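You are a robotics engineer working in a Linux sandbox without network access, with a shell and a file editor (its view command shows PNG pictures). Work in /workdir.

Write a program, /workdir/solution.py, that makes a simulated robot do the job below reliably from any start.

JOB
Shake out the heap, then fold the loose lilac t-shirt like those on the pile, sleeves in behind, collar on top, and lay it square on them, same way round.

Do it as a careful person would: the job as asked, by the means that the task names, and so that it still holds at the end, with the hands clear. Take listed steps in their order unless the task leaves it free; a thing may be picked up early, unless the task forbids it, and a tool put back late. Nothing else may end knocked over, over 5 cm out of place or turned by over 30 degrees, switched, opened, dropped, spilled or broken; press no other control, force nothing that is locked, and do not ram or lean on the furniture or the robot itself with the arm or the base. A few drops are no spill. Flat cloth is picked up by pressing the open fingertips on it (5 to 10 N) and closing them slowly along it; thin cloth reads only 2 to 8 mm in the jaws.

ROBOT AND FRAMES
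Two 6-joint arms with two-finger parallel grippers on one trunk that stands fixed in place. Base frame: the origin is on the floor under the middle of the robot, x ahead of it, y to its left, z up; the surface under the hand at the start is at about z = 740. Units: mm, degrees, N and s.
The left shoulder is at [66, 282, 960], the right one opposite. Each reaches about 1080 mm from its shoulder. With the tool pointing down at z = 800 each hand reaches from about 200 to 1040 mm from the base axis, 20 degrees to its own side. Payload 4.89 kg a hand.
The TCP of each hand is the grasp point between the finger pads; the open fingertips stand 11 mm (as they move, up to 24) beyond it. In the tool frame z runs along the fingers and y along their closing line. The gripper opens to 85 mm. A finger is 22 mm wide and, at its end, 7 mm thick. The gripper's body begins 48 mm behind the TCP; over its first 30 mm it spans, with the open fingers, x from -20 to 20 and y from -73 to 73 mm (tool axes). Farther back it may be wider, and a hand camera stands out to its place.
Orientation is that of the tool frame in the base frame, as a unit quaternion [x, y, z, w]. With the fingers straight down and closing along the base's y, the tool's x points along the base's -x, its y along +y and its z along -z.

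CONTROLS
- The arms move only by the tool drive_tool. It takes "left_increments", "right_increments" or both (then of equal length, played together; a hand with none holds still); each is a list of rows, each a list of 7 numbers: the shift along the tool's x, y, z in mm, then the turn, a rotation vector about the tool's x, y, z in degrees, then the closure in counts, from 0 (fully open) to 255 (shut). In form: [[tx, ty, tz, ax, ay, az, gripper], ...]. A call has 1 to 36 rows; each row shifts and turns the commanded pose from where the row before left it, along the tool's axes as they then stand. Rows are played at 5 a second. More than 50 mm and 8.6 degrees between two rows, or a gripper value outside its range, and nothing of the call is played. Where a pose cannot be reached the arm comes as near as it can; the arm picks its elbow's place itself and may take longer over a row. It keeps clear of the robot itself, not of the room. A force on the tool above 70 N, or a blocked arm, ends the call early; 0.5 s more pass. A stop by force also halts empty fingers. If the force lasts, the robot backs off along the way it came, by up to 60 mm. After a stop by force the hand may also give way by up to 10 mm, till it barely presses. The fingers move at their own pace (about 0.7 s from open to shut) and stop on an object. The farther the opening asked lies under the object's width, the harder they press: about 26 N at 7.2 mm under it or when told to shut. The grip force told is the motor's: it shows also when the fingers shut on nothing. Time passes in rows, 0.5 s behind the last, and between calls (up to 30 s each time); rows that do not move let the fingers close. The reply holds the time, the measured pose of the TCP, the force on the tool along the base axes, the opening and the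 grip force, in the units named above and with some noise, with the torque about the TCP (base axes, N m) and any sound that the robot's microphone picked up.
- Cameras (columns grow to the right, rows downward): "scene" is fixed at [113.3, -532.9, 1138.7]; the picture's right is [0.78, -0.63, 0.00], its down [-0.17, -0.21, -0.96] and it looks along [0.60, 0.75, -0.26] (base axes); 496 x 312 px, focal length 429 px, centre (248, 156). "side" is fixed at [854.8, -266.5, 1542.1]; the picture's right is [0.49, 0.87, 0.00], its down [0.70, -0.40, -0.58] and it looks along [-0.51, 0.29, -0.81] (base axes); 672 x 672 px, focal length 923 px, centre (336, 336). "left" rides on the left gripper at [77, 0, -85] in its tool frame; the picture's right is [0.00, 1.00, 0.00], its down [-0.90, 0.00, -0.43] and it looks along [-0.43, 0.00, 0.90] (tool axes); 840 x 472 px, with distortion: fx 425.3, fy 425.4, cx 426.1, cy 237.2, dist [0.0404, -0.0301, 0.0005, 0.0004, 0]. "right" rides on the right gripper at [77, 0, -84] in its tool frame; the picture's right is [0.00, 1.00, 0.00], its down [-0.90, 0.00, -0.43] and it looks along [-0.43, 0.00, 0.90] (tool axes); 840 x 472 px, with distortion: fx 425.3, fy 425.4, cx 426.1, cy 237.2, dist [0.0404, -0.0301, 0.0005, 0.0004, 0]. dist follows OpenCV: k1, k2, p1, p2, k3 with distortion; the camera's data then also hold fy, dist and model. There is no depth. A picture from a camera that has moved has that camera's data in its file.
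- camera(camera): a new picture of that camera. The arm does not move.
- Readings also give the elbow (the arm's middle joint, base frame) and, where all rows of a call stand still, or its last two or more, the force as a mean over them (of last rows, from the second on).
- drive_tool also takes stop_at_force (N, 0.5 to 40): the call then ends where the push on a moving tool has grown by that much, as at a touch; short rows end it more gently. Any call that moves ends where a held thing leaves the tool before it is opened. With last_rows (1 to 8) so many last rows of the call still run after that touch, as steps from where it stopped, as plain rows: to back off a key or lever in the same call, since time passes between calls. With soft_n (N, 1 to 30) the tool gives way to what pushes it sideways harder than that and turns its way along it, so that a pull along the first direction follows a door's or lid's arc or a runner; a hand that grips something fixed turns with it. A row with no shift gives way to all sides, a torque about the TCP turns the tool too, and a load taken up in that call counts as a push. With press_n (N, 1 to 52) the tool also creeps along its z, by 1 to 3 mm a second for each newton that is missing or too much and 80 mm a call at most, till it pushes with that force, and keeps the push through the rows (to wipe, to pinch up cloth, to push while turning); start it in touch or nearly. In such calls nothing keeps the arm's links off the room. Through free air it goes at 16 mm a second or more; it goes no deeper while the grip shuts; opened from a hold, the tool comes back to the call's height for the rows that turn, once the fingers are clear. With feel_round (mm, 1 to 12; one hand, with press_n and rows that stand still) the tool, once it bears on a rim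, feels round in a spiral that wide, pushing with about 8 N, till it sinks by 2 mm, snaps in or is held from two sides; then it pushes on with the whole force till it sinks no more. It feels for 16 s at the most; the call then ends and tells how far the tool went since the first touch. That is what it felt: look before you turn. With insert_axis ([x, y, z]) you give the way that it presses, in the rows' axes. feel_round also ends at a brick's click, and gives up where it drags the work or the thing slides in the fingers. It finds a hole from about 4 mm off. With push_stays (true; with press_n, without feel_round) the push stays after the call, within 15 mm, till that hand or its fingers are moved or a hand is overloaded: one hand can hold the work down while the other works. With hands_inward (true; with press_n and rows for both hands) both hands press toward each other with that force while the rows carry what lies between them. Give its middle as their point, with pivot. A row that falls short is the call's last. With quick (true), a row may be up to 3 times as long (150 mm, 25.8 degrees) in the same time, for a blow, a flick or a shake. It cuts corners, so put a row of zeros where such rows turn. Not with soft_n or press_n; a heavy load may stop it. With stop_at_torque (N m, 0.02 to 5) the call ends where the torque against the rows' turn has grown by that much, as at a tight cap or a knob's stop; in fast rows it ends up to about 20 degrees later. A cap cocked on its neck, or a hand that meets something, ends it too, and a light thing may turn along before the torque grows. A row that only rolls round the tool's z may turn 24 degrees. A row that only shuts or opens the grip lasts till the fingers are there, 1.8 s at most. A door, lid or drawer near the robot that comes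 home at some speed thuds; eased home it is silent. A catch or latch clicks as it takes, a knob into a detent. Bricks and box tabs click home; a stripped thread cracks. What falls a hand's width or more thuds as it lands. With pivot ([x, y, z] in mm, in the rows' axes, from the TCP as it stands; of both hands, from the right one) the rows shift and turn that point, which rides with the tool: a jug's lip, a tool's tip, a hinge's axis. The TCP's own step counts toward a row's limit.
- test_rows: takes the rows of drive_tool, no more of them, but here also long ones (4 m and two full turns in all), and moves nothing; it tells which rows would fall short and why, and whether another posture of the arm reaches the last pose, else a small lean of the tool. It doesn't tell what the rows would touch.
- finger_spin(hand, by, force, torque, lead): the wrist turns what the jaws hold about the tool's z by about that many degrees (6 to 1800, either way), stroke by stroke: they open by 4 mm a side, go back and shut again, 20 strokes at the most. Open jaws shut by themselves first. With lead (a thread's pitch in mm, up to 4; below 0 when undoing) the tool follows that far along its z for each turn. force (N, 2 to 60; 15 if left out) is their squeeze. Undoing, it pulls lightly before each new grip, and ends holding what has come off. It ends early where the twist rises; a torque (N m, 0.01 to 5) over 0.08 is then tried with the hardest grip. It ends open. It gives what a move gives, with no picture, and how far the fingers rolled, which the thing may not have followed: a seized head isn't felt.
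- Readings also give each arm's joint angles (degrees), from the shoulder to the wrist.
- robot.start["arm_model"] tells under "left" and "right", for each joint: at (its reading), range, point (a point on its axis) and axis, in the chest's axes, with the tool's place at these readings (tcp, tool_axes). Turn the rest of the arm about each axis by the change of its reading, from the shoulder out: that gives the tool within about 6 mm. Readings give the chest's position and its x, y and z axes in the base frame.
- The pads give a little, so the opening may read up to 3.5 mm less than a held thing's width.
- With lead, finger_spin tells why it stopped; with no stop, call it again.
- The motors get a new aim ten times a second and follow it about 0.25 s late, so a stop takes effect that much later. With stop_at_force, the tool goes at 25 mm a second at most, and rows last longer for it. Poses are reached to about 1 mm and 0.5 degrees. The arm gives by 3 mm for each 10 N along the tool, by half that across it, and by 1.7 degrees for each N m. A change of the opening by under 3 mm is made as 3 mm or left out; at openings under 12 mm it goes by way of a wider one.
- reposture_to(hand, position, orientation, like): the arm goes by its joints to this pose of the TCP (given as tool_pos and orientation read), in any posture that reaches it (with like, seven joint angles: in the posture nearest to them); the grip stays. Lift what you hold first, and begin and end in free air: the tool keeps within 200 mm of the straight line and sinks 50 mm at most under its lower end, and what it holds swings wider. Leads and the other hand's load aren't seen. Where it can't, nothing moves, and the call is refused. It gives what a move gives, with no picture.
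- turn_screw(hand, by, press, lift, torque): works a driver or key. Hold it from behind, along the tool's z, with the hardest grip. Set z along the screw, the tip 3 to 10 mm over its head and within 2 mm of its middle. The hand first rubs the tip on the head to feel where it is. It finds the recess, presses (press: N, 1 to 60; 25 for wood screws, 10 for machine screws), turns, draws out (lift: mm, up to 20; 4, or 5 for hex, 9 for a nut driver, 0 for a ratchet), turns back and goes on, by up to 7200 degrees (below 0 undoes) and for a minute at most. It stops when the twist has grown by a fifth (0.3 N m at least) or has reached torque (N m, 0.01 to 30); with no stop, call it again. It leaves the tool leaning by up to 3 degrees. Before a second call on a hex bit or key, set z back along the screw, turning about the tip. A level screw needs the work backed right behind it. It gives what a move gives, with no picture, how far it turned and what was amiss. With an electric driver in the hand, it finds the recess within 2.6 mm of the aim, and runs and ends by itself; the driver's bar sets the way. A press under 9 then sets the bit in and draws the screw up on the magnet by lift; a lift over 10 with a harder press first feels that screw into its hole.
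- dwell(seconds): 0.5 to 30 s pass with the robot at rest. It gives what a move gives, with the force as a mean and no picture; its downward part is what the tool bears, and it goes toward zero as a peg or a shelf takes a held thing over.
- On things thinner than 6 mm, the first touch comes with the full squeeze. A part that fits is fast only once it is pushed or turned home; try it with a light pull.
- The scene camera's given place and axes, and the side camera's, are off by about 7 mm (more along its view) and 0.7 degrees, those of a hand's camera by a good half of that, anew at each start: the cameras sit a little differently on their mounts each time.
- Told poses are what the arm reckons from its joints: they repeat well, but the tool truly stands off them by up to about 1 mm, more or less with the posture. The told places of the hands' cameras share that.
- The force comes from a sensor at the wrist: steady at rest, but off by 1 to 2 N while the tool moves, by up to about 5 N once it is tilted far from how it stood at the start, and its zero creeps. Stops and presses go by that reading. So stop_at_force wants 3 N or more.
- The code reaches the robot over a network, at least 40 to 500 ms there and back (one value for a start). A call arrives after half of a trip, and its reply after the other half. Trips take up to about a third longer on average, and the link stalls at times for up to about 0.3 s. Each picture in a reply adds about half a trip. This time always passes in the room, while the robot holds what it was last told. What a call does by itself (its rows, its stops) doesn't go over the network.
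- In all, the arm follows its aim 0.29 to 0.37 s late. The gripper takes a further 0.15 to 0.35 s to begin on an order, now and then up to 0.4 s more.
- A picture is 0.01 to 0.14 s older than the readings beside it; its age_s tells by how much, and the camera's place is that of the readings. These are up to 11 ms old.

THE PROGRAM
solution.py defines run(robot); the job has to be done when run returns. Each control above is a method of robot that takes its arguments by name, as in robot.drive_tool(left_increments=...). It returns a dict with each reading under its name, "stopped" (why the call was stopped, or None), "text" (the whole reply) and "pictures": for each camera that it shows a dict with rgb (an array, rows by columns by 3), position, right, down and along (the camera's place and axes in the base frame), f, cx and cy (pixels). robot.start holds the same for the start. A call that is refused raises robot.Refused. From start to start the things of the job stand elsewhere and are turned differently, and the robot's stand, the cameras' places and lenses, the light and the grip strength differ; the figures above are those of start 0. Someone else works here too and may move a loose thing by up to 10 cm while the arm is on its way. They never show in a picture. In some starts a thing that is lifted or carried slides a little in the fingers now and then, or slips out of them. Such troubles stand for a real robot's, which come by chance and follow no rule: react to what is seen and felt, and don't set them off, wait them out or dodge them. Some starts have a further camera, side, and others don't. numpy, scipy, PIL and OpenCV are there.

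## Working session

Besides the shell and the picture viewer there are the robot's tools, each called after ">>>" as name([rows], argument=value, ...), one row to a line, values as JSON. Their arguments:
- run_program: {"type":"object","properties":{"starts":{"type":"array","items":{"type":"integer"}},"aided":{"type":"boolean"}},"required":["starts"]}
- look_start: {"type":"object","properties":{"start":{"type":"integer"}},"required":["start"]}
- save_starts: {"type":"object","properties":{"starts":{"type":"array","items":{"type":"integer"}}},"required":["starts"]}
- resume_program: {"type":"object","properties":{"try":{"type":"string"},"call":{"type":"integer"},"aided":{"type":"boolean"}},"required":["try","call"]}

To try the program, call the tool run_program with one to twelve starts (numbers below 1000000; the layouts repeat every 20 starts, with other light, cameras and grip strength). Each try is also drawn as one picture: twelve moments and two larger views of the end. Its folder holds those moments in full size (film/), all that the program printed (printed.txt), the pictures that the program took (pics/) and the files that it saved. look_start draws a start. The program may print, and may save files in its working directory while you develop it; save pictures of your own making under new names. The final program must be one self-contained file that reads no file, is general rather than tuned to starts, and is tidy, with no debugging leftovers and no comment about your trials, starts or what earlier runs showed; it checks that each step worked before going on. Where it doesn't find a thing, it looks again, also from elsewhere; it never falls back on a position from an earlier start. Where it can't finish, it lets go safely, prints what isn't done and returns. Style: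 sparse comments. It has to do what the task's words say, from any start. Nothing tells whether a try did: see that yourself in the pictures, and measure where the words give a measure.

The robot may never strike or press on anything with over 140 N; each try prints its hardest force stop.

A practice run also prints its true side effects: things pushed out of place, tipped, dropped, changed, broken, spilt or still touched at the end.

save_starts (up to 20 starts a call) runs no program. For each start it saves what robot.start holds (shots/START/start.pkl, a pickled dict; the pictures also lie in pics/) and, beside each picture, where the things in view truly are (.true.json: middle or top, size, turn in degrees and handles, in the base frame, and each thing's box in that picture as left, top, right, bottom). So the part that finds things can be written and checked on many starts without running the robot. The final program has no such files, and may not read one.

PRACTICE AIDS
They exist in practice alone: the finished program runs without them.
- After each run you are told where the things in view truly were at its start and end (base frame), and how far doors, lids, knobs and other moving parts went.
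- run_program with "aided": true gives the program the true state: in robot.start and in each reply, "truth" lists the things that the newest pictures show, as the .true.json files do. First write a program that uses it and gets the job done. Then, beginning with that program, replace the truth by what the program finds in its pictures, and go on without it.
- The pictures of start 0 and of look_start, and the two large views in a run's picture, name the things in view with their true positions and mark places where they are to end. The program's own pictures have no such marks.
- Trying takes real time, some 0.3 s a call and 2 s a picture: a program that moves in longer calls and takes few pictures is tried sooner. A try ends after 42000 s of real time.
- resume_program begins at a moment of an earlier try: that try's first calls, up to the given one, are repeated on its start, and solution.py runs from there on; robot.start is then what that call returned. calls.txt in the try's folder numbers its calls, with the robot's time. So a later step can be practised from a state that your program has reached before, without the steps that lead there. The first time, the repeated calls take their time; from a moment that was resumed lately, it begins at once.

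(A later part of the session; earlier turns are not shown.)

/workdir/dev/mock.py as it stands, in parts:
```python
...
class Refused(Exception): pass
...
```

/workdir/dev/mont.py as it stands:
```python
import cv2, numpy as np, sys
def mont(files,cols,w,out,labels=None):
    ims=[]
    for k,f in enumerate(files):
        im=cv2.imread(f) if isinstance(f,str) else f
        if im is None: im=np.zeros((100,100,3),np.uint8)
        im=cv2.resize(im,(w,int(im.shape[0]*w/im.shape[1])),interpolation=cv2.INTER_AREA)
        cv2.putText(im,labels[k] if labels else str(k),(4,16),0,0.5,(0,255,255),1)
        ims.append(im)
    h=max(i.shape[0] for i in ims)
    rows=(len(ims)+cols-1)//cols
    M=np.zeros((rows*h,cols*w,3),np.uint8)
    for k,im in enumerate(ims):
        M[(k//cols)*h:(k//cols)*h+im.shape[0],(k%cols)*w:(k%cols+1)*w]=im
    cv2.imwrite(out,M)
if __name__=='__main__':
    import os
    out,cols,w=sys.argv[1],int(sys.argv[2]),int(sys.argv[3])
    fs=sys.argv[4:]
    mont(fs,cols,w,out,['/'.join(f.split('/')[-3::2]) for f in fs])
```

>>> run_program(starts=[4,16,0,7,1,13], aided=true)

```text
start 4: the simulator could not run this start; take another

start 16: the program ran to its end; ended at 44 s after 25 calls; force stops 0; side effects: works shirt is still touched; picture: runs/008_start16/film.png
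truly, at the start (base frame, mm): lilac t-shirt middle [666.0, 57.0, 784.0], its own corners (two of the hem, then the upper outer ends) [[760.0, 65.0, 744.0], [656.0, 39.0, 742.0], [747.0, 183.0, 752.0], [735.0, -2.0, 741.0]], the middle of its top edge [557.0, 89.0, 745.0], 12% lying open; folded lilac t-shirt middle [711.0, 471.0, 769.0], turned -82.0 degrees; folded lilac t-shirt middle [725.0, 486.0, 749.0], turned -84.0 degrees
truly, at the end (base frame, mm): lilac t-shirt middle [771.0, -60.0, 774.0], its own corners (two of the hem, then the upper outer ends) [[851.0, 2.0, 743.0], [756.0, -61.0, 742.0], [766.0, 122.0, 752.0], [829.0, -95.0, 741.0]], the middle of its top edge [639.0, -24.0, 744.0], 15% lying open; folded lilac t-shirt middle [711.0, 471.0, 769.0], turned -82.0 degrees; folded lilac t-shirt middle [725.0, 486.0, 749.0], turned -84.0 degrees
.9  8.9] None
    clock: 13.5 / left_tool_pos: [504.8, 467.5, 1345.2] / left_orientation: [0.001, 1.0, 0.0, 0.0] / left_contact_force: [0.3, 0.4, -0.1] / left_torque: [-0.06, 0.03, 0.01] / left_finger_gap: 85.2 / left_grasp_force: 0.2 / left_joint angles: [-23.5, -1.2, 0.0, 60.1, 59.0, 90.0, -23.6] / left_elbow: [55.0, 410.0, 1385.0] / right_tool_pos: [751.4, 1.1, 777.8] / right_orientation: [0.511, 0.859, 0.0, 0.003] / right_contact_force: [-0.3, -0.9, 8.
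dragged t15.1 r410 [783.  -59.5 750.6] 8.0 25.9 [-0.4  1.7  3.5] None
opened t17.6 r498 [784.2 -58.7 748.5] 50.3 0.0 [0.8 0.5 0.5] None
low t18.7 r549 [784.  -61.5 745.5] 50.3 0.4 [0.4 0.  0.8] None
pressed t20.5 r621 [784.4 -61.2 741.5] 50.8 1.4 [-0.7  0.   7.6] None
closed D t23.8 r772 [784.5 -60.9 744.7] 8.3 27.0 [-0.9 -0.9 10.3] None
    clock: 23.8 / left_tool_pos: [504.6, 467.5, 1345.3] / left_orientation: [0.001, 1.0, 0.0, 0.0] / left_contact_force: [0.1, 0.3, 0.0] / left_torque: [-0.03, 0.01, 0.02] / left_finger_gap: 85.2 / left_grasp_force: 0.0 / left_joint angles: [-23.5, -1.2, 0.0, 60.1, 58.9, 90.0, -23.6] / left_elbow: [55.0, 410.0, 1385.0] / right_tool_pos: [784.5, -60.9, 768.7] / right_orientation: [0.513, 0.859, -0.001, 0.0] / right_contact_force: [-0.9, -0.9, 
dragged t25.4 r846 [ 816.  -122.8  749.3] 8.0 26.2 [-0.5  1.5  0.9] None
opened t27.0 r978 [ 816.1 -122.8  748.9] 50.3 0.0 [0.1 1.  0.2] None
low t28.1 r1096 [ 817.6 -121.6  745.5] 50.3 0.0 [0.8 1.  0.4] None
pressed t29.9 r1317 [ 817.7 -121.4  739. ] 50.8 0.9 [0.3 0.5 6.6] None
closed F t32.7 r1680 [ 817.7 -121.8  742.6] 8.0 22.6 [-0.3 -0.2  5.9] None
    clock: 32.7 / left_tool_pos: [504.8, 467.6, 1345.2] / left_orientation: [0.001, 1.0, 0.0, 0.0] / left_contact_force: [0.1, -0.1, 0.4] / left_torque: [0.02, 0.03, 0.01] / left_finger_gap: 85.2 / left_grasp_force: 0.1 / left_joint angles: [-23.5, -1.2, 0.0, 60.1, 58.9, 90.0, -23.6] / left_elbow: [55.0, 410.0, 1385.0] / right_tool_pos: [817.6, -121.7, 766.6] / right_orientation: [0.513, 0.858, -0.001, 0.002] / right_contact_force: [-0.3, -0.
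dragged t34.3 r1857 [ 849.7 -184.   751.1] 8.0 22.3 [-0.1  1.5  0.4] None
opened t35.8 r2011 [ 849.7 -184.   750.9] 50.0 0.0 [0.2 1.2 0.4] None
heap t38.8 r2065 [683.7  77.  788.9] 50.0 0.0 [0.9 0.7 1.1] None
heap press t40.6 r2071 [683.8  76.9 773.8] 50.0 0.1 [0.5 0.5 0.8] None
heap press t42.3 r2078 [684.   77.  760.6] 50.0 0.0 [0.1 0.  0.8] None
heap press t44.1 r2158 [684.3  77.4 746.4] 50.0 0.0 [0.7 0.3 0.7] None
real end 1798456335.6923842

start 0: the program ran to its end; ended at 48 s after 25 calls; force stops 1, the hardest at 70 N; side effects: works shirt is still touched; picture: runs/008_start0/film.png
truly, at the start (base frame, mm): lilac t-shirt middle [500.0, 52.0, 784.0], its own corners (two of the hem, then the upper outer ends) [[406.0, 44.0, 744.0], [510.0, 71.0, 742.0], [419.0, -73.0, 752.0], [431.0, 112.0, 741.0]], the middle of its top edge [609.0, 21.0, 745.0], 12% lying open; folded lilac t-shirt middle [497.0, 445.0, 769.0], turned -93.0 degrees; folded lilac t-shirt middle [513.0, 444.0, 749.0], turned -96.0 degrees
truly, at the end (base frame, mm): lilac t-shirt middle [462.0, -27.0, 769.0], its own corners (two of the hem, then the upper outer ends) [[397.0, 44.0, 742.0], [501.0, 17.0, 742.0], [342.0, -260.0, 752.0], [447.0, 109.0, 741.0]], the middle of its top edge [562.0, -81.0, 744.0], 16% lying open; folded lilac t-shirt middle [497.0, 445.0, 769.0], turned -93.0 degrees; folded lilac t-shirt middle [513.0, 444.0, 749.0], turned -96.0 degrees
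finger_gap: 85.2 / left_grasp_force: 0.1 / left_joint angles: [-32.8, -21.5, 0.0, 75.2, 53.0, 90.3, -32.9] / left_elbow: [-67.0, 330.0, 1355.1] / right_tool_pos: [446.0, -66.9, 768.1] / right_orientation: [-0.543, 0.84, 0.003, 0.001] / right_contact_force: [0.9,
dragged t14.2 r337 [ 416.7 -134.3  751.4] 6.0 15.1 [ 0.8  1.2 -0.1] None
opened t15.8 r398 [ 416.6 -134.2  751.5] 50.4 0.0 [ 0.5  0.8 -0.1] None
low t17.1 r426 [ 417.3 -134.1  745.6] 50.4 0.1 [-0.3  0.9  0. ] None
pressed t19.9 r490 [ 417.1 -133.5  738.4] 49.6 2.7 [-3.   0.7 11.1] None
closed E t26.5 r751 [ 417.1 -133.9  742.8] 6.8 13.3 [-0.8  1.   3.5] None
    clock: 26.5 / left_tool_pos: [347.7, 448.0, 1344.5] / left_orientation: [0.0, 1.0, -0.001, -0.006] / left_contact_force: [0.6, 0.0, -0.3] / left_torque: [0.0, 0.06, 0.0] / left_finger_gap: 85.2 / left_grasp_force: 0.1 / left_joint angles: [-32.8, -21.5, 0.0, 75.2, 53.0, 90.3, -32.9] / left_elbow: [-66.9, 330.1, 1354.8] / right_tool_pos: [417.1, -134.0, 766.8] / right_orientation: [-0.545, 0.839, 0.002, 0.001] / right_contact_force: [-0.8,
dragged t28.2 r814 [ 388.1 -197.6  748. ] 6.8 13.4 [ 0.   1.3 -0.1] None
opened t30.5 r937 [ 388.  -197.7  747.8] 50.0 0.0 [-0.2  1.3 -0.6] None
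low t31.7 r1027 [ 389.3 -197.9  744.9] 50.0 0.0 [-0.6  0.7  0. ] None
pressed t33.6 r1216 [ 389.  -198.5  736.9] 51.1 2.3 [-1.  -1.3 12.7] None
closed A t35.6 r1437 [ 389.7 -198.   740.5] 4.8 25.2 [-0.5 -0.4  1.6] stopped in row 1 (right hand): the force on the tool passed its limit at 70 N (the readings are from after the stop); the commanded pose is now the measured one
    clock: 35.6 / left_tool_pos: [348.0, 448.0, 1344.4] / left_orientation: [0.0, 1.0, -0.001, -0.006] / left_contact_force: [0.2, 0.3, -0.6] / left_mean force: [0.57, 0.28, -0.6] / left_torque: [-0.05, 0.02, 0.0] / left_finger_gap: 85.2 / left_grasp_force: 0.1 / left_joint angles: [-32.8, -21.5, 0.0, 75.2, 53.0, 90.3, -32.9] / left_elbow: [-67.0, 329.8, 1354.9] / right_tool_pos: [389.7, -198.0, 764.5] / right_orientation: [-0.545, 0.839, 0.0
dragged t37.2 r1610 [ 360.2 -261.9  754.2] 4.8 25.8 [ 0.3  1.6 -0.4] None
opened t39.1 r1781 [ 360.1 -261.8  754. ] 50.4 0.0 [-0.3  1.3 -0.3] None
heap t42.1 r1913 [515.5  53.8 790.4] 50.4 0.0 [-0.4  1.4  0.4] None
heap press t43.9 r2081 [515.3  53.3 776.2] 50.4 0.3 [0.4 1.3 0. ] None
heap press t45.8 r2257 [515.5  53.7 766.9] 50.4 0.0 [-0.4  1.   1. ] None
heap press t47.6 r2412 [515.6  53.6 760.7] 50.4 0.5 [-0.3  1.6  2.4] None
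real end 1798456588.4360566

start 7: the program ran to its end; ended at 39 s after 21 calls; force stops 0; side effects: works shirt is still touched; picture: runs/008_start7/film.png
truly, at the start (base frame, mm): lilac t-shirt middle [566.0, 57.0, 784.0], its own corners (two of the hem, then the upper outer ends) [[660.0, 65.0, 744.0], [556.0, 39.0, 742.0], [647.0, 183.0, 752.0], [635.0, -2.0, 741.0]], the middle of its top edge [457.0, 89.0, 745.0], 12% lying open; folded lilac t-shirt middle [581.0, 535.0, 769.0], turned -88.0 degrees; folded lilac t-shirt middle [597.0, 542.0, 749.0], turned -90.0 degrees
truly, at the end (base frame, mm): lilac t-shirt middle [667.0, -73.0, 774.0], its own corners (two of the hem, then the upper outer ends) [[752.0, -19.0, 744.0], [650.0, -73.0, 741.0], [673.0, 108.0, 751.0], [723.0, -105.0, 741.0]], the middle of its top edge [538.0, -32.0, 744.0], 15% lying open
real start 1798454176.2947803 0.0
low t8.9 r57 [640.6  -5.  752.4] 51.3 2.1 [-1.1  0.  10.6] None
pressed t10.7 r141 [640.1  -4.7 753.6] 50.8 1.5 [ 0.  -0.4  7.5] None
closed D t14.1 r333 [640.9  -5.6 755.9] 11.5 25.3 [-0.5 -1.8  9.1] None
    clock: 14.1 / left_tool_pos: [401.4, 537.6, 1344.4] / left_orientation: [0.001, 1.0, 0.0, 0.0] / left_contact_force: [1.4, -0.2, 0.5] / left_torque: [0.05, 0.21, 0.0] / left_finger_gap: 85.1 / left_grasp_force: 0.0 / left_joint angles: [-40.8, -12.8, 0.0, 70.1, 57.2, 90.0, -40.8] / left_elbow: [-6.9, 353.2, 1374.0] / right_tool_pos: [640.9, -5.6, 779.9] / right_orientation: [0.522, 0.853, 0.0, -0.001] / right_contact_force: [-0.5, -1.8, 9
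dragged t15.7 r421 [672.1 -66.1 752.6] 10.3 22.5 [-1.1  2.4  5.6] None
opened t19.2 r578 [673.9 -65.7 753.1] 50.4 0.1 [0.7 0.3 0.6] None
low t20.6 r629 [672.  -66.3 741.7] 50.8 0.5 [-0.6 -0.1  2.2] None
pressed t22.4 r711 [671.8 -66.1 739.7] 50.8 1.4 [-0.5 -0.2  7.4] None
closed F t25.9 r880 [671.6 -66.  743.2] 10.8 24.9 [-1.2 -0.5  6.8] None
    clock: 25.9 / left_tool_pos: [401.6, 537.6, 1344.4] / left_orientation: [0.001, 1.0, 0.0, 0.0] / left_contact_force: [1.4, -0.4, 0.4] / left_torque: [0.06, 0.22, 0.0] / left_finger_gap: 85.1 / left_grasp_force: 0.0 / left_joint angles: [-40.8, -12.8, 0.0, 70.1, 57.2, 90.0, -40.8] / left_elbow: [-6.9, 353.2, 1374.0] / right_tool_pos: [671.7, -65.9, 767.2] / right_orientation: [0.522, 0.853, -0.002, 0.0] / right_contact_force: [-1.2, -0.5, 
dragged t27.5 r1090 [ 704.3 -129.7  751.5] 10.8 24.3 [0.  1.4 0.9] None
opened t28.9 r1286 [ 704.4 -129.9  751.3] 49.7 0.0 [0.4 0.6 0.1] None
low t30.2 r1437 [ 704.3 -129.6  744.8] 49.7 0.1 [0.  0.3 0. ] None
pressed t32.0 r1614 [ 705.2 -129.   738.3] 50.4 1.9 [0.1 1.4 7.6] None
closed B t35.6 r2036 [ 706.  -128.4  742.3] 9.9 25.7 [ 1.9  1.6 13.8] None
    clock: 35.6 / left_tool_pos: [401.4, 537.7, 1344.4] / left_orientation: [0.001, 1.0, 0.0, 0.0] / left_contact_force: [0.4, -0.4, -0.2] / left_torque: [0.08, 0.07, 0.0] / left_finger_gap: 85.1 / left_grasp_force: 0.0 / left_joint angles: [-40.7, -12.8, 0.0, 70.1, 57.2, 90.0, -40.8] / left_elbow: [-6.9, 353.2, 1374.0] / right_tool_pos: [705.8, -128.7, 766.3] / right_orientation: [0.523, 0.852, 0.008, 0.001] / right_contact_force: [1.9, 1.6,
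dragged t37.2 r2198 [ 734.3 -192.9  747.4] 9.9 24.3 [-0.1  0.5  0.5] None
opened t38.7 r2371 [ 734.4 -192.8  747.5] 49.9 0.0 [0.1 0.1 0.6] None
real end 1798456547.2365503

start 1: the program ran to its end; ended at 44 s after 21 calls; force stops 0; side effects: none; picture: runs/008_start1/film.png
truly, at the start (base frame, mm): lilac t-shirt middle [500.0, 52.0, 784.0], its own corners (two of the hem, then the upper outer ends) [[406.0, 44.0, 744.0], [510.0, 71.0, 742.0], [419.0, -73.0, 752.0], [431.0, 112.0, 741.0]], the middle of its top edge [609.0, 21.0, 745.0], 12% lying open; folded lilac t-shirt middle [536.0, 338.0, 769.0], turned -83.0 degrees; folded lilac t-shirt middle [550.0, 351.0, 749.0], turned -86.0 degrees
truly, at the end (base frame, mm): lilac t-shirt middle [457.0, -23.0, 773.0], its own corners (two of the hem, then the upper outer ends) [[396.0, 45.0, 741.0], [497.0, 22.0, 742.0], [322.0, -247.0, 753.0], [440.0, 112.0, 741.0]], the middle of its top edge [569.0, -69.0, 744.0], 18% lying open
real start 1798454177.2794957 0.0
low t9.6 r38 [441.9 -75.  748.7] 50.3 0.0 [0.1 1.  0.7] None
pressed t11.6 r102 [442.3 -74.9 739. ] 50.3 1.7 [-1.  -0.6  7.7] None
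closed E t18.3 r367 [441.9 -74.  742.4] 6.2 13.5 [0.5 1.7 6.7] None
    clock: 18.3 / left_tool_pos: [348.9, 337.3, 1344.2] / left_orientation: [0.0, 1.0, 0.0, 0.001] / left_contact_force: [-0.7, 0.1, -0.3] / left_torque: [-0.01, -0.11, 0.0] / left_finger_gap: 85.0 / left_grasp_force: 0.0 / left_joint angles: [-10.5, -20.6, 0.0, 75.0, 54.4, 90.0, -10.5] / left_elbow: [-85.9, 385.9, 1357.9] / right_tool_pos: [441.8, -74.0, 766.4] / right_orientation: [-0.493, 0.87, 0.0, 0.002] / right_contact_force: [0.5, 1.7,
dragged t20.1 r436 [ 406.7 -137.   748.7] 6.2 13.6 [0.3 0.9 0.1] None
opened t21.8 r485 [ 406.7 -136.9  748.7] 49.9 0.0 [ 0.6  1.1 -0.1] None
low t23.1 r512 [ 406.8 -135.3  745.1] 49.9 0.1 [0.1 0.9 0.5] None
pressed t25.1 r569 [ 406.2 -135.   738. ] 50.7 2.7 [-1.6 -0.6  9.4] None
closed A t28.5 r689 [ 406.9 -135.1  741.3] 4.3 45.1 [-2.2  0.3  8.5] None
    clock: 28.5 / left_tool_pos: [348.8, 337.3, 1344.2] / left_orientation: [0.0, 1.0, 0.0, 0.001] / left_contact_force: [-1.0, 0.1, -0.3] / left_mean force: [-0.71, -0.22, -0.24] / left_torque: [-0.03, -0.15, -0.01] / left_finger_gap: 85.0 / left_grasp_force: 0.1 / left_joint angles: [-10.5, -20.6, 0.0, 75.0, 54.4, 90.0, -10.5] / left_elbow: [-85.9, 385.9, 1357.9] / right_tool_pos: [407.0, -135.2, 765.3] / right_orientation: [-0.495, 0.869, 
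dragged t30.2 r751 [ 370.4 -195.7  748.2] 4.3 45.2 [0.1 1.7 0.8] None
opened t32.0 r809 [ 370.3 -195.7  748.1] 49.9 0.1 [-0.1  1.   0.1] None
low t33.6 r841 [ 370.4 -196.2  744.9] 49.9 0.0 [0.6 0.7 0.5] None
pressed t35.5 r931 [ 370.  -196.   737.7] 50.7 2.8 [-1.8  0.2 11.4] None
closed D t40.0 r1411 [ 370.8 -195.5  741.1] 3.1 44.6 [-3.6  1.5 27.6] None
    clock: 40.0 / left_tool_pos: [348.7, 337.3, 1344.2] / left_orientation: [0.0, 1.0, 0.0, 0.0] / left_contact_force: [-0.2, 0.3, -1.1] / left_torque: [-0.05, -0.03, 0.0] / left_finger_gap: 85.0 / left_grasp_force: 0.0 / left_joint angles: [-10.5, -20.6, 0.0, 75.0, 54.4, 90.0, -10.5] / left_elbow: [-85.9, 385.9, 1357.9] / right_tool_pos: [370.7, -195.7, 765.1] / right_orientation: [-0.495, 0.869, 0.003, 0.003] / right_contact_force: [-3.6, 1
dragged t41.7 r1598 [ 334.3 -256.2  748.9] 3.1 44.6 [0.3 1.  0.4] None
opened t43.5 r1739 [ 334.5 -255.9  748.9] 49.9 0.1 [0.1 0.8 0.4] None
real end 1798455916.2621508

start 13: the program ran to its end; ended at 45 s after 21 calls; force stops 0; side effects: none; picture: runs/008_start13/film.png
truly, at the start (base frame, mm): lilac t-shirt middle [500.0, 52.0, 784.0], its own corners (two of the hem, then the upper outer ends) [[406.0, 44.0, 744.0], [510.0, 71.0, 742.0], [419.0, -73.0, 752.0], [431.0, 112.0, 741.0]], the middle of its top edge [609.0, 21.0, 745.0], 12% lying open; folded lilac t-shirt middle [513.0, 499.0, 769.0], turned -90.0 degrees; folded lilac t-shirt middle [530.0, 503.0, 749.0], turned -92.0 degrees
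truly, at the end (base frame, mm): lilac t-shirt middle [463.0, -28.0, 773.0], its own corners (two of the hem, then the upper outer ends) [[395.0, 45.0, 742.0], [499.0, 16.0, 742.0], [351.0, -265.0, 754.0], [444.0, 111.0, 741.0]], the middle of its top edge [572.0, -74.0, 744.0], 18% lying open
real start 1798454177.220684 0.0
low t9.3 r70 [448.3 -76.9 747.9] 50.5 0.1 [-0.5 -0.9  0.2] None
pressed t11.2 r133 [447.9 -76.7 740.1] 50.5 0.1 [-0.6  0.1  1.5] None
closed F t17.1 r362 [448.3 -76.1 742.5] 6.8 10.3 [-0.3  1.5  7. ] None
    clock: 17.1 / left_tool_pos: [350.2, 501.1, 1344.4] / left_orientation: [0.001, 1.0, 0.001, -0.005] / left_contact_force: [-1.0, 0.4, -0.9] / left_torque: [-0.05, -0.13, -0.01] / left_finger_gap: 85.1 / left_grasp_force: 0.1 / left_joint angles: [-41.6, -20.1, 0.0, 74.5, 54.0, 90.5, -41.7] / left_elbow: [-45.1, 318.1, 1358.9] / right_tool_pos: [448.3, -76.3, 766.5] / right_orientation: [-0.54, 0.842, 0.004, 0.003] / right_contact_force: [
dragged t18.7 r431 [ 418.2 -142.3  751.5] 6.5 9.6 [ 0.  -0.4  0.4] None
opened t20.3 r479 [ 418.5 -142.5  752. ] 50.2 0.1 [ 0.  -0.6  0.2] None
low t21.6 r513 [ 418.7 -141.5  745.3] 50.2 0.0 [-0.4 -0.1  1. ] None
pressed t23.4 r572 [ 418.5 -141.   737.9] 51.3 1.4 [-1.3 -0.6  8.6] None
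closed C t32.1 r860 [ 419.1 -141.   741.9] 8.4 3.3 [-1.7 -0.4  7.3] None
    clock: 32.1 / left_tool_pos: [350.1, 501.1, 1344.4] / left_orientation: [0.001, 1.0, 0.001, -0.005] / left_contact_force: [-0.2, 0.3, -0.7] / left_torque: [-0.03, -0.01, 0.01] / left_finger_gap: 85.1 / left_grasp_force: 0.1 / left_joint angles: [-41.6, -20.1, 0.0, 74.5, 54.0, 90.5, -41.7] / left_elbow: [-45.1, 318.1, 1358.9] / right_tool_pos: [419.2, -141.0, 765.9] / right_orientation: [-0.542, 0.84, 0.001, -0.001] / right_contact_force: 
dragged t33.8 r1033 [ 389.  -205.6  751.8] 4.9 23.0 [0.2 0.5 0.2] None
opened t35.4 r1216 [ 389.5 -205.6  751.5] 50.5 0.0 [-0.7 -0.2  0.1] None
low t36.6 r1316 [ 389.7 -205.9  745.7] 50.5 0.1 [0.4 0.3 0.8] None
pressed t38.5 r1438 [ 389.6 -205.8  737.1] 50.9 0.9 [ 0.4 -1.4  6.4] None
closed E t41.4 r1624 [ 388.7 -205.5  740.6] 3.4 25.6 [-5.2  0.8 17.3] None
    clock: 41.4 / left_tool_pos: [350.0, 501.0, 1345.0] / left_orientation: [0.001, 1.0, 0.001, -0.005] / left_contact_force: [-0.3, 0.2, -1.2] / left_torque: [-0.03, -0.04, 0.01] / left_finger_gap: 85.1 / left_grasp_force: 0.0 / left_joint angles: [-41.5, -20.1, 0.0, 74.4, 53.9, 90.5, -41.6] / left_elbow: [-45.1, 318.1, 1358.9] / right_tool_pos: [388.7, -205.5, 764.6] / right_orientation: [-0.542, 0.841, 0.001, 0.0] / right_contact_force: [-
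dragged t43.0 r1756 [ 361.  -269.1  749.2] 3.4 26.2 [ 0.4 -0.1  1. ] None
opened t44.7 r1928 [ 361.1 -269.2  749.2] 50.2 0.0 [ 0.5 -0.3  1.3] None
real end 1798456105.3016331
```

>>> resume_program(try="007_start0", call=3, aided=true)

```text
start 0: the program ran to its end; ended at 4 s after 1 calls; force stops 0; side effects: none; picture: runs/009_start0/film.png
truly, at the start (base frame, mm): lilac t-shirt middle [500.0, 52.0, 784.0], its own corners (two of the hem, then the upper outer ends) [[406.0, 44.0, 744.0], [510.0, 71.0, 742.0], [419.0, -73.0, 752.0], [431.0, 112.0, 741.0]], the middle of its top edge [609.0, 21.0, 745.0], 12% lying open; folded lilac t-shirt middle [497.0, 445.0, 769.0], turned -93.0 degrees; folded lilac t-shirt middle [513.0, 444.0, 749.0], turned -96.0 degrees
truly, at the end (base frame, mm): lilac t-shirt middle [500.0, 52.0, 784.0], its own corners (two of the hem, then the upper outer ends) [[406.0, 44.0, 744.0], [510.0, 71.0, 742.0], [419.0, -73.0, 752.0], [431.0, 112.0, 741.0]], the middle of its top edge [609.0, 21.0, 745.0], 12% lying open
real start 1798456732.4590623 2.5
real end 1798456755.407786
```

>>> resume_program(try="007_start13", call=3, aided=true)

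```text
start 13: the program ran to its end; ended at 5 s after 1 calls; force stops 0; side effects: none; picture: runs/010_start13/film.png
truly, at the start (base frame, mm): lilac t-shirt middle [500.0, 52.0, 784.0], its own corners (two of the hem, then the upper outer ends) [[406.0, 44.0, 744.0], [510.0, 71.0, 742.0], [419.0, -73.0, 752.0], [431.0, 112.0, 741.0]], the middle of its top edge [609.0, 21.0, 745.0], 12% lying open; folded lilac t-shirt middle [513.0, 499.0, 769.0], turned -90.0 degrees; folded lilac t-shirt middle [530.0, 503.0, 749.0], turned -92.0 degrees
truly, at the end (base frame, mm): lilac t-shirt middle [500.0, 52.0, 784.0], its own corners (two of the hem, then the upper outer ends) [[406.0, 44.0, 744.0], [510.0, 71.0, 742.0], [419.0, -73.0, 752.0], [431.0, 112.0, 741.0]], the middle of its top edge [609.0, 21.0, 745.0], 12% lying open
real start 1798456825.388857 2.6
real end 1798456850.285097
```

```bash
cd /workdir
for s in 1 7 16; do echo == $s; cat runs/007_start$s/printed.txt | grep -v -e shift -e pressed | sed -e 's/| l .*gap/gap/' | cut -c1-230; ls runs/007_start$s/pics | grep png | tr '\n' ' '; done
```

```text
== 1
key 8165 {'cross': 'sh', 'sweep': 35}
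6 t6 r20 survey 732 | truth [[406, 44, 744], [510, 71, 742], [419, -73, 752], [431, 112, 741]] neck [609.0, 21.0, 745.0] open 0.12 top 884.0
11 t21 r435 pinched gap 4.3 F [0. 0.6 0.9]
15 t34 r754 trail [569.8 -50.1] 785 | truth [[569, -48, 742], [536, -334, 767], [514, -536, 1046], [512, -308, 750]] neck [538.0, -412.0, 805.0] open 0.2 top 1073.0
19 t49 r1171 pinched gap 4.3 F [ 0.1 0.3 -0.6]
21 t55 r1353 taut 692 0.4
22 t57 r1392 taut 724 0.7
23 t58 r1428 taut 756 1.5
24 t60 r1471 taut 788 3.3
30 t74 r1789 survey 732 | truth [[349, 99, 742], [571, -215, 741], [314, -681, 749], [722, -185, 741]] neck [612.0, -526.0, 747.0] open 0.62 top 777.0
30 t74 r1789 corners [(hem [ 326. -701.] 81 0.6) (None [ 568. -592.] 126 0.0) (None [ 665. -482.] 110 0.0) (sleeve [ 721. -169.] 107 1.2) (None [ 628. -140.] 114 0.0) (None [339.  88.] 72 0.0) (None [ 296. -574.] 133 0.0)]
36 t93 r2152 pinched gap 2.0 F [0.1 0.6 0.8]
38 t99 r2309 taut 635 0.2
39 t100 r2351 taut 667 0.45
40 t102 r2384 taut 699 1
41 t103 r2414 taut 731 3.3
47 t117 r2692 survey 732 | truth [[838, -4, 742], [818, -471, 744], [356, -604, 749], [357, 94, 747]] neck [471.0, -264.0, 754.0] open 0.75 top 767.0
47 t117 r2692 corners [(None [ 341. -604.] 91 0.0) (None [ 449. -547.] 127 0.0) (None [ 773. -473.] 63 0.0) (hem [ 824. -374.] 100 1.2) (hem [832. -15.] 89 1.3) (None [438.  38.] 121 0.0) (None [343. 101.] 65 0.0)]
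50 t120 r2703 moved
53 t124 r2715 survey 732 | truth [[838, -4, 742], [818, -471, 744], [356, -604, 749], [357, 94, 747]] neck [471.0, -264.0, 754.0] open 0.75 top 767.0
53 t124 r2715 corners [(None [ 339. -600.] 92 0.0) (None [ 450. -544.] 127 0.0) (None [ 773. -473.] 68 0.0) (hem [ 825. -371.] 98 1.5) (hem [832. -14.] 87 1.3) (None [438.  39.] 120 0.0) (None [343. 101.] 64 0.0)]
59 t144 r3049 pinched gap 0.0 F [-0.3 0.4 0.8]
59 t144 r3049 setback the fingers caught no cloth gap 0.0 F [-0.3 0.4 0.8]
64 t153 r3207 survey 732 | truth [[458, -143, 767], [726, -169, 742], [363, -549, 765], [676, 54, 750]] neck [555.0, -261.0, 768.0] open 0.35 top 813.0
64 t153 r3207 corners [(None [ 356. -555.] 102 0.3) (None [ 466. -521.] 127 0.3) (None [ 717. -163.] 118 -0.2) (None [691. -52.] 113 0.0) (None [666.  66.] 69 0.0) (None [ 381. -169.] 133 0.2)]
69 t162 r3237 pinched gap 0.0 F [-0.5 0.8 0.5]
69 t162 r3237 setback the fingers caught no cloth gap 0.0 F [-0.5 0.8 0.5]
73 t166 r3262 survey 732 | truth [[458, -143, 767], [726, -169, 742], [363, -549, 765], [676, 54, 750]] neck [555.0, -261.0, 768.0] open 0.35 top 813.0
73 t166 r3262 corners [(None [ 356. -555.] 102 0.3) (sleeve [ 467. -523.] 125 0.9) (hem [ 718. -162.] 118 0.5) (None [692. -50.] 111 0.0) (None [669.  66.] 68 0.0) (None [ 381. -171.] 133 0.0)]
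79 t186 r3617 pinched gap 0.0 F [-0.1 0.3 0.3]
79 t186 r3617 setback the fingers caught no cloth gap 0.0 F [-0.1 0.3 0.3]
84 t194 r3955 survey 732 | truth [[599, -9, 756], [461, -113, 748], [753, -277, 763], [676, 56, 751]] neck [563.0, -210.0, 767.0] open 0.23 top 847.0
84 t194 r3955 corners [(None [ 751. -294.] 99 0.0) (None [691. -50.] 113 0.0) (None [667.  68.] 67 0.0) (None [477. -80.] 131 0.0) (None [ 424. -119.] 93 0.0)]
89 t212 r4483 pinched gap 3.5 F [0. 0.2 0.8]
93 t226 r5196 trail [594.6 -15. ] 822 | truth [[608, -17, 748], [510, -239, 751], [544, -523, 1062], [413, -161, 765]] neck [588.0, -465.0, 758.0] open 0.29 top 1062.0
97 t240 r5713 pinched gap 2.3 F [ 0.1 0.5 -0.6]
99 t247 r5852 taut 692 0.3
100 t248 r5879 taut 724 0.35
101 t250 r5912 taut 756 1.25
102 t251 r5952 taut 788 2.3
108 t266 r6259 survey 732 | truth [[342, 101, 762], [590, -207, 742], [310, -667, 763], [748, -194, 741]] neck [605.0, -538.0, 742.0] open 0.62 top 775.0
108 t266 r6260 corners [(None [ 322. -688.] 108 0.0) (None [ 563. -604.] 133 0.0) (None [ 666. -495.] 132 0.0) (sleeve [ 747. -179.] 98 1.4) (None [ 617. -148.] 110 0.0) (None [335.  95.] 47 0.0)]
114 t281 r6453 pinched gap 0.0 F [-0.6 0.8 0.6]
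114 t281 r6453 setback the fingers caught no cloth gap 0.0 F [-0.6 0.8 0.6]
Not done
000_left.png 000_right.png 000_scene.png 000_side.png 002_left.png 003_right.png 006_left.png 007_right.png 009_right.png 020_left.png 040_left.png 041_right.png 043_left.png 044_right.png 062_left.png 063_right.png 066_left.png 067_right.png 069_left.png 070_right.png 073_left.png 074_right.png 083_left.png 084_right.png 086_right.png 093_left.png 094_right.png 097_left.png 098_right.png 106_left.png 107_right.png 110_right.png 119_left.png 135_left.png 136_right.png 139_left.png 140_right.png == 7
key 9015 {'square_hem': True, 'cross': 'sh'}
6 t5 r17 survey 748 | truth [[660, 65, 744], [556, 39, 742], [647, 183, 752], [635, -2, 741]] neck [457.0, 89.0, 745.0] open 0.12 top 884.0
11 t20 r532 pinched gap 4.4 F [1.1 0.2 1.8]
15 t33 r810 trail [ 543.5 -306.8] 530 | truth [[568, -468, 741], [546, -303, 742], [488, -361, 741], [616, -561, 831]] neck [521.0, -484.0, 773.0] open 0.15 top 1075.0
22 t57 r1279 pinched gap 3.2 F [-0.7 0. 1. ]
26 t70 r1583 trail [ 708.7 -113.2] 739 | truth [[519, -412, 745], [566, -543, 1040], [579, -272, 753], [703, -133, 741]] neck [483.0, -207.0, 752.0] open 0.22 top 1062.0
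30 t88 r2071 pinched gap 3.2 F [0. 0.1 0.3]
32 t94 r2252 taut 661 0.1
33 t96 r2295 taut 693 0.65
34 t97 r2334 taut 725 0.55
35 t99 r2372 taut 757 0.85
36 t100 r2403 taut 789 1.75
37 t101 r2439 taut 790 1.75
43 t115 r2744 survey 748 | truth [[629, -133, 742], [350, -449, 741], [780, -200, 741], [370, 301, 753]] neck [681.0, 143.0, 742.0] open 0.62 top 777.0
43 t115 r2744 corners [(None [ 351. -459.] 49 0.0) (None [ 690. -252.] 102 -0.1) (None [ 778. -226.] 105 0.6) (None [746.  80.] 130 0.0) (None [648. 212.] 120 0.0) (None [349. 319.] 92 0.5)]
48 t124 r2764 pinched gap 0.0 F [-0.1 0. 0.8]
48 t124 r2764 setback the fingers caught no cloth gap 0.0 F [-0.1 0. 0.8]
52 t129 r2778 survey 748 | truth [[629, -133, 742], [350, -449, 741], [780, -200, 741], [370, 301, 753]] neck [681.0, 143.0, 742.0] open 0.62 top 777.0
52 t129 r2778 corners [(None [ 351. -459.] 49 0.0) (None [ 691. -252.] 104 -0.1) (None [ 778. -225.] 106 0.6) (None [747.  80.] 130 0.0) (None [648. 212.] 121 0.0) (None [347. 319.] 93 0.5)]
57 t137 r2794 pinched gap 0.0 F [ 0.6 -0.3 1.2]
57 t137 r2794 setback the fingers caught no cloth gap 0.0 F [ 0.6 -0.3 1.2]
61 t141 r2808 survey 748 | truth [[629, -133, 742], [350, -449, 741], [780, -200, 741], [370, 301, 753]] neck [681.0, 143.0, 742.0] open 0.62 top 777.0
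61 t141 r2808 corners [(None [ 352. -459.] 48 0.0) (None [ 690. -252.] 102 -0.3) (None [ 777. -226.] 105 0.5) (None [746.  81.] 130 0.0) (None [647. 213.] 120 0.0) (None [348. 319.] 92 0.5)]
66 t151 r2828 pinched gap 0.0 F [ 0.4 -0.1 0.8]
66 t151 r2828 setback the fingers caught no cloth gap 0.0 F [ 0.4 -0.1 0.8]
70 t155 r2841 survey 748 | truth [[629, -133, 742], [350, -449, 741], [780, -200, 741], [370, 301, 753]] neck [681.0, 143.0, 742.0] open 0.62 top 777.0
70 t155 r2841 corners [(None [325. 198.] 134 0.0) (None [ 351. -459.] 48 0.0) (None [ 690. -252.] 105 -0.2) (None [ 777. -226.] 106 0.5) (None [746.  80.] 130 0.0) (None [647. 213.] 120 0.0) (None [348. 319.] 92 0.5)]
75 t163 r2862 pinched gap 0.0 F [ 0.6 -0.2 0.6]
75 t163 r2862 setback the fingers caught no cloth gap 0.0 F [ 0.6 -0.2 0.6]
79 t168 r2879 survey 748 | truth [[629, -133, 742], [350, -449, 741], [780, -200, 741], [370, 301, 753]] neck [681.0, 143.0, 742.0] open 0.62 top 777.0
79 t168 r2879 corners [(None [ 351. -459.] 48 0.0) (hem [ 692. -253.] 101 0.3) (None [ 777. -226.] 106 0.6) (None [746.  79.] 133 0.0) (None [648. 212.] 120 0.0) (None [348. 319.] 93 0.4)]
85 t187 r3306 pinched gap 4.8 F [-0.6 -0.1 1.6]
87 t192 r3485 taut 640 1.05
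88 t194 r3523 taut 672 1.4
89 t195 r3566 taut 704 4.2
95 t209 r4103 survey 748 | truth [[790, 87, 744], [736, -369, 754], [442, -403, 741], [388, 263, 744]] neck [554.0, -42.0, 746.0] open 0.64 top 768.0
95 t209 r4104 corners [(None [ 343. -388.] 87 -0.0) (None [ 420. -418.] 105 0.0) (hem [ 744. -370.] 96 1.1) (None [794.  92.] 89 0.2) (None [380. 286.] 61 0.0)]
101 t224 r4545 pinched gap 2.3 F [0.3 0.3 1.7]
103 t230 r4808 taut 723 -0.15
104 t231 r4861 taut 755 0.5
105 t232 r4915 taut 787 2
111 t246 r5551 survey 748 | truth [[691, -129, 761], [377, -447, 742], [778, -173, 744], [369, 306, 758]] neck [602.0, 159.0, 742.0] open 0.55 top 779.0
111 t246 r5551 corners [(None [ 373. -451.] 73 0.2) (None [ 650. -242.] 116 0.0) (sleeve [ 776. -200.] 103 1.3) (None [670. 115.] 130 0.0) (None [553. 221.] 128 0.0) (None [376. 325.] 76 0.0) (None [338. 252.] 131 0.0)]
117 t266 r5858 pinched gap 3.7 F [-0.4 -0.1 1.2]
119 t271 r5984 taut 632 0.4
120 t272 r6020 taut 664 0.65
121 t273 r6051 taut 696 1.35
122 t275 r6086 taut 728 1.8
123 t276 r6120 taut 760 4.35
129 t290 r6412 survey 748 | truth [[798, 213, 742], [864, -265, 743], [397, -416, 747], [377, 274, 742]] neck [481.0, -51.0, 746.0] open 0.73 top 779.0
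129 t290 r6412 corners [(None [ 378. -439.] 46 0.0) (None [ 463. -355.] 116 0.0) (hem [ 867. -261.] 89 1.4) (hem [802. 210.] 94 1.2) (None [379. 291.] 63 0.0)]
135 t305 r6620 pinched gap 2.8 F [0.5 0.2 2.9]
137 t310 r6713 taut 432 0.3
138 t311 r6735 taut 464 1.15
139 t313 r6757 taut 496 3.3
140 t316 r6803 hem hold 468 | truth [[614, 177, 1515], [602, -314, 1510], [625, -306, 947], [644, 165, 955]] neck [594.0, -55.0, 858.0] open 0.09 top 1522.0
146 t328 r6963 survey 748 | truth [[982, 213, 742], [975, -262, 742], [415, -300, 741], [405, 246, 741]] neck [320.0, -23.0, 742.0] open 0.92 top 770.0
146 t328 r6963 flat [312.4 -27. ] -0.398 664 [1. 0.2] 0.014 [ 86. 236. 307. 283. 260. 242. 240. 239. 239. 240. 242. 247.] [ -76. -216. -309. -289. -270. -240. -240. -239. -239. -240. -240. -241.]
152 t347 r7200 pinched gap 4.4 F [ 0.6 -2.7 3.3]
157 t356 r7354 survey 748 | truth [[975, 61, 757], [975, -243, 742], [422, -296, 741], [408, -22, 757]] neck [317.0, -20.0, 742.0] open 0.71 top 780.0
QUIT
000_left.png 000_right.png 000_scene.png 000_side.png 002_left.png 003_right.png 005_left.png 007_right.png 009_right.png 020_left.png 036_left.png 057_left.png 058_right.png 061_right.png 069_left.png 070_right.png 072_right.png 079_left.png 080_right.png 083_right.png 090_left.png 091_right.png 093_right.png 100_left.png 101_right.png 104_left.png 105_right.png 120_left.png 121_right.png 123_left.png 124_right.png 138_left.png 139_right.png 141_left.png 142_right.png 159_left.png 160_right.png 162_left.png 163_right.png 173_scene.png 177_left.png 178_right.png 180_left.png 181_right.png 190_left.png 191_right.png == 16
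key 9270 {'cross': 'hem'}
6 t6 r18 survey 750 | truth [[760, 65, 744], [656, 39, 742], [747, 183, 752], [735, -2, 741]] neck [557.0, 89.0, 745.0] open 0.12 top 884.0
8 t9 r24 moved
11 t12 r34 survey 750 | truth [[760, 65, 744], [656, 39, 742], [747, 183, 752], [735, -2, 741]] neck [557.0, 89.0, 745.0] open 0.12 top 884.0
16 t25 r485 pinched gap 0.0 F [0.4 0.6 0.7]
16 t25 r485 setback the fingers caught no cloth gap 0.0 F [0.4 0.6 0.7]
20 t29 r581 survey 750 | truth [[760, 66, 744], [655, 39, 742], [746, 184, 752], [736, -2, 741]] neck [557.0, 89.0, 745.0] open 0.12 top 882.0
25 t45 r883 pinched gap 5.3 F [0.5 0.4 0.9]
   STOP 28 stopped in row 11 (right hand): the held thing left the tool; the commanded pose is now the measured one
28 t56 r1122 setback the shirt slipped out of the fingers gap 0.0 F [-0.1 -0.2 0. ]
32 t59 r1153 survey 750 | truth [[780, -177, 745], [571, -246, 741], [619, -265, 741], [802, -227, 741]] neck [657.0, -168.0, 746.0] open 0.14 top 860.0
37 t67 r1293 pinched gap 8.3 F [1.1 0.3 3.2]
41 t80 r1698 trail [ 767.8 -326.9] 521 | truth [[719, -391, 743], [622, -536, 886], [664, -553, 972], [781, -348, 741]] neck [672.0, -488.0, 742.0] open 0.11 top 1080.0
48 t104 r2278 pinched gap 5.3 F [0.1 0.5 1.6]
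   STOP 49 stopped in row 10 (right hand): the held thing left the tool; the commanded pose is now the measured one
49 t106 r2370 setback the shirt slipped out of the fingers gap 0.0 F [-1. -0.6 0.6]
53 t109 r2399 survey 750 | truth [[687, -94, 742], [612, -355, 742], [672, -387, 749], [667, -12, 755]] neck [671.0, -113.0, 765.0] open 0.26 top 820.0
53 t109 r2399 corners [(None [ 598. -354.] 129 -0.0) (None [ 836. -384.] 112 0.0) (None [792. -29.] 133 0.0) (None [650. -14.] 93 -0.7) (None [594. -55.] 110 -1.2)]
58 t124 r2638 pinched gap 2.7 F [0.4 0.7 0.9]
62 t137 r2956 trail [ 638.4 -221.4] 616 | truth [[661, -385, 747], [699, -573, 853], [722, -465, 749], [565, -330, 741]] neck [711.0, -354.0, 742.0] open 0.18 top 1068.0
69 t160 r3538 pinched gap 4.4 F [1. 0.5 1.1]
   STOP 70 stopped in row 15 (right hand): the held thing left the tool; the commanded pose is now the measured one
70 t164 r3660 setback the shirt slipped out of the fingers gap 0.0 F [-0.3 -0.5 0.2]
Not done
000_left.png 000_right.png 000_scene.png 000_side.png 002_left.png 003_right.png 006_left.png 007_right.png 009_right.png 012_left.png 013_right.png 015_right.png 023_left.png 024_right.png 027_right.png 039_left.png 040_right.png 042_right.png 052_left.png 067_left.png 068_right.png 070_right.png 080_left.png 
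```

```bash
cd /workdir/runs; python3 ../dev/mont.py /workdir/dev/m.png 3 640 007_start0/pics/019_left.png 007_start0/pics/039_right.png 007_start0/pics/061_right.png 007_start4/pics/040_right.png 007_start4/pics/072_right.png 007_start4/pics/093_right.png 007_start1/pics/041_right.png 007_start1/pics/063_right.png 007_start7/pics/020_left.png 007_start7/pics/036_left.png 007_start7/pics/058_right.png 007_start7/pics/121_right.png 007_start7/pics/139_right.png 007_start7/pics/160_right.png 007_start16/pics/007_right.png 007_start16/pics/009_right.png 007_start16/pics/052_left.png  007_start16/pics/080_left.png
```

```text
(no output)
```

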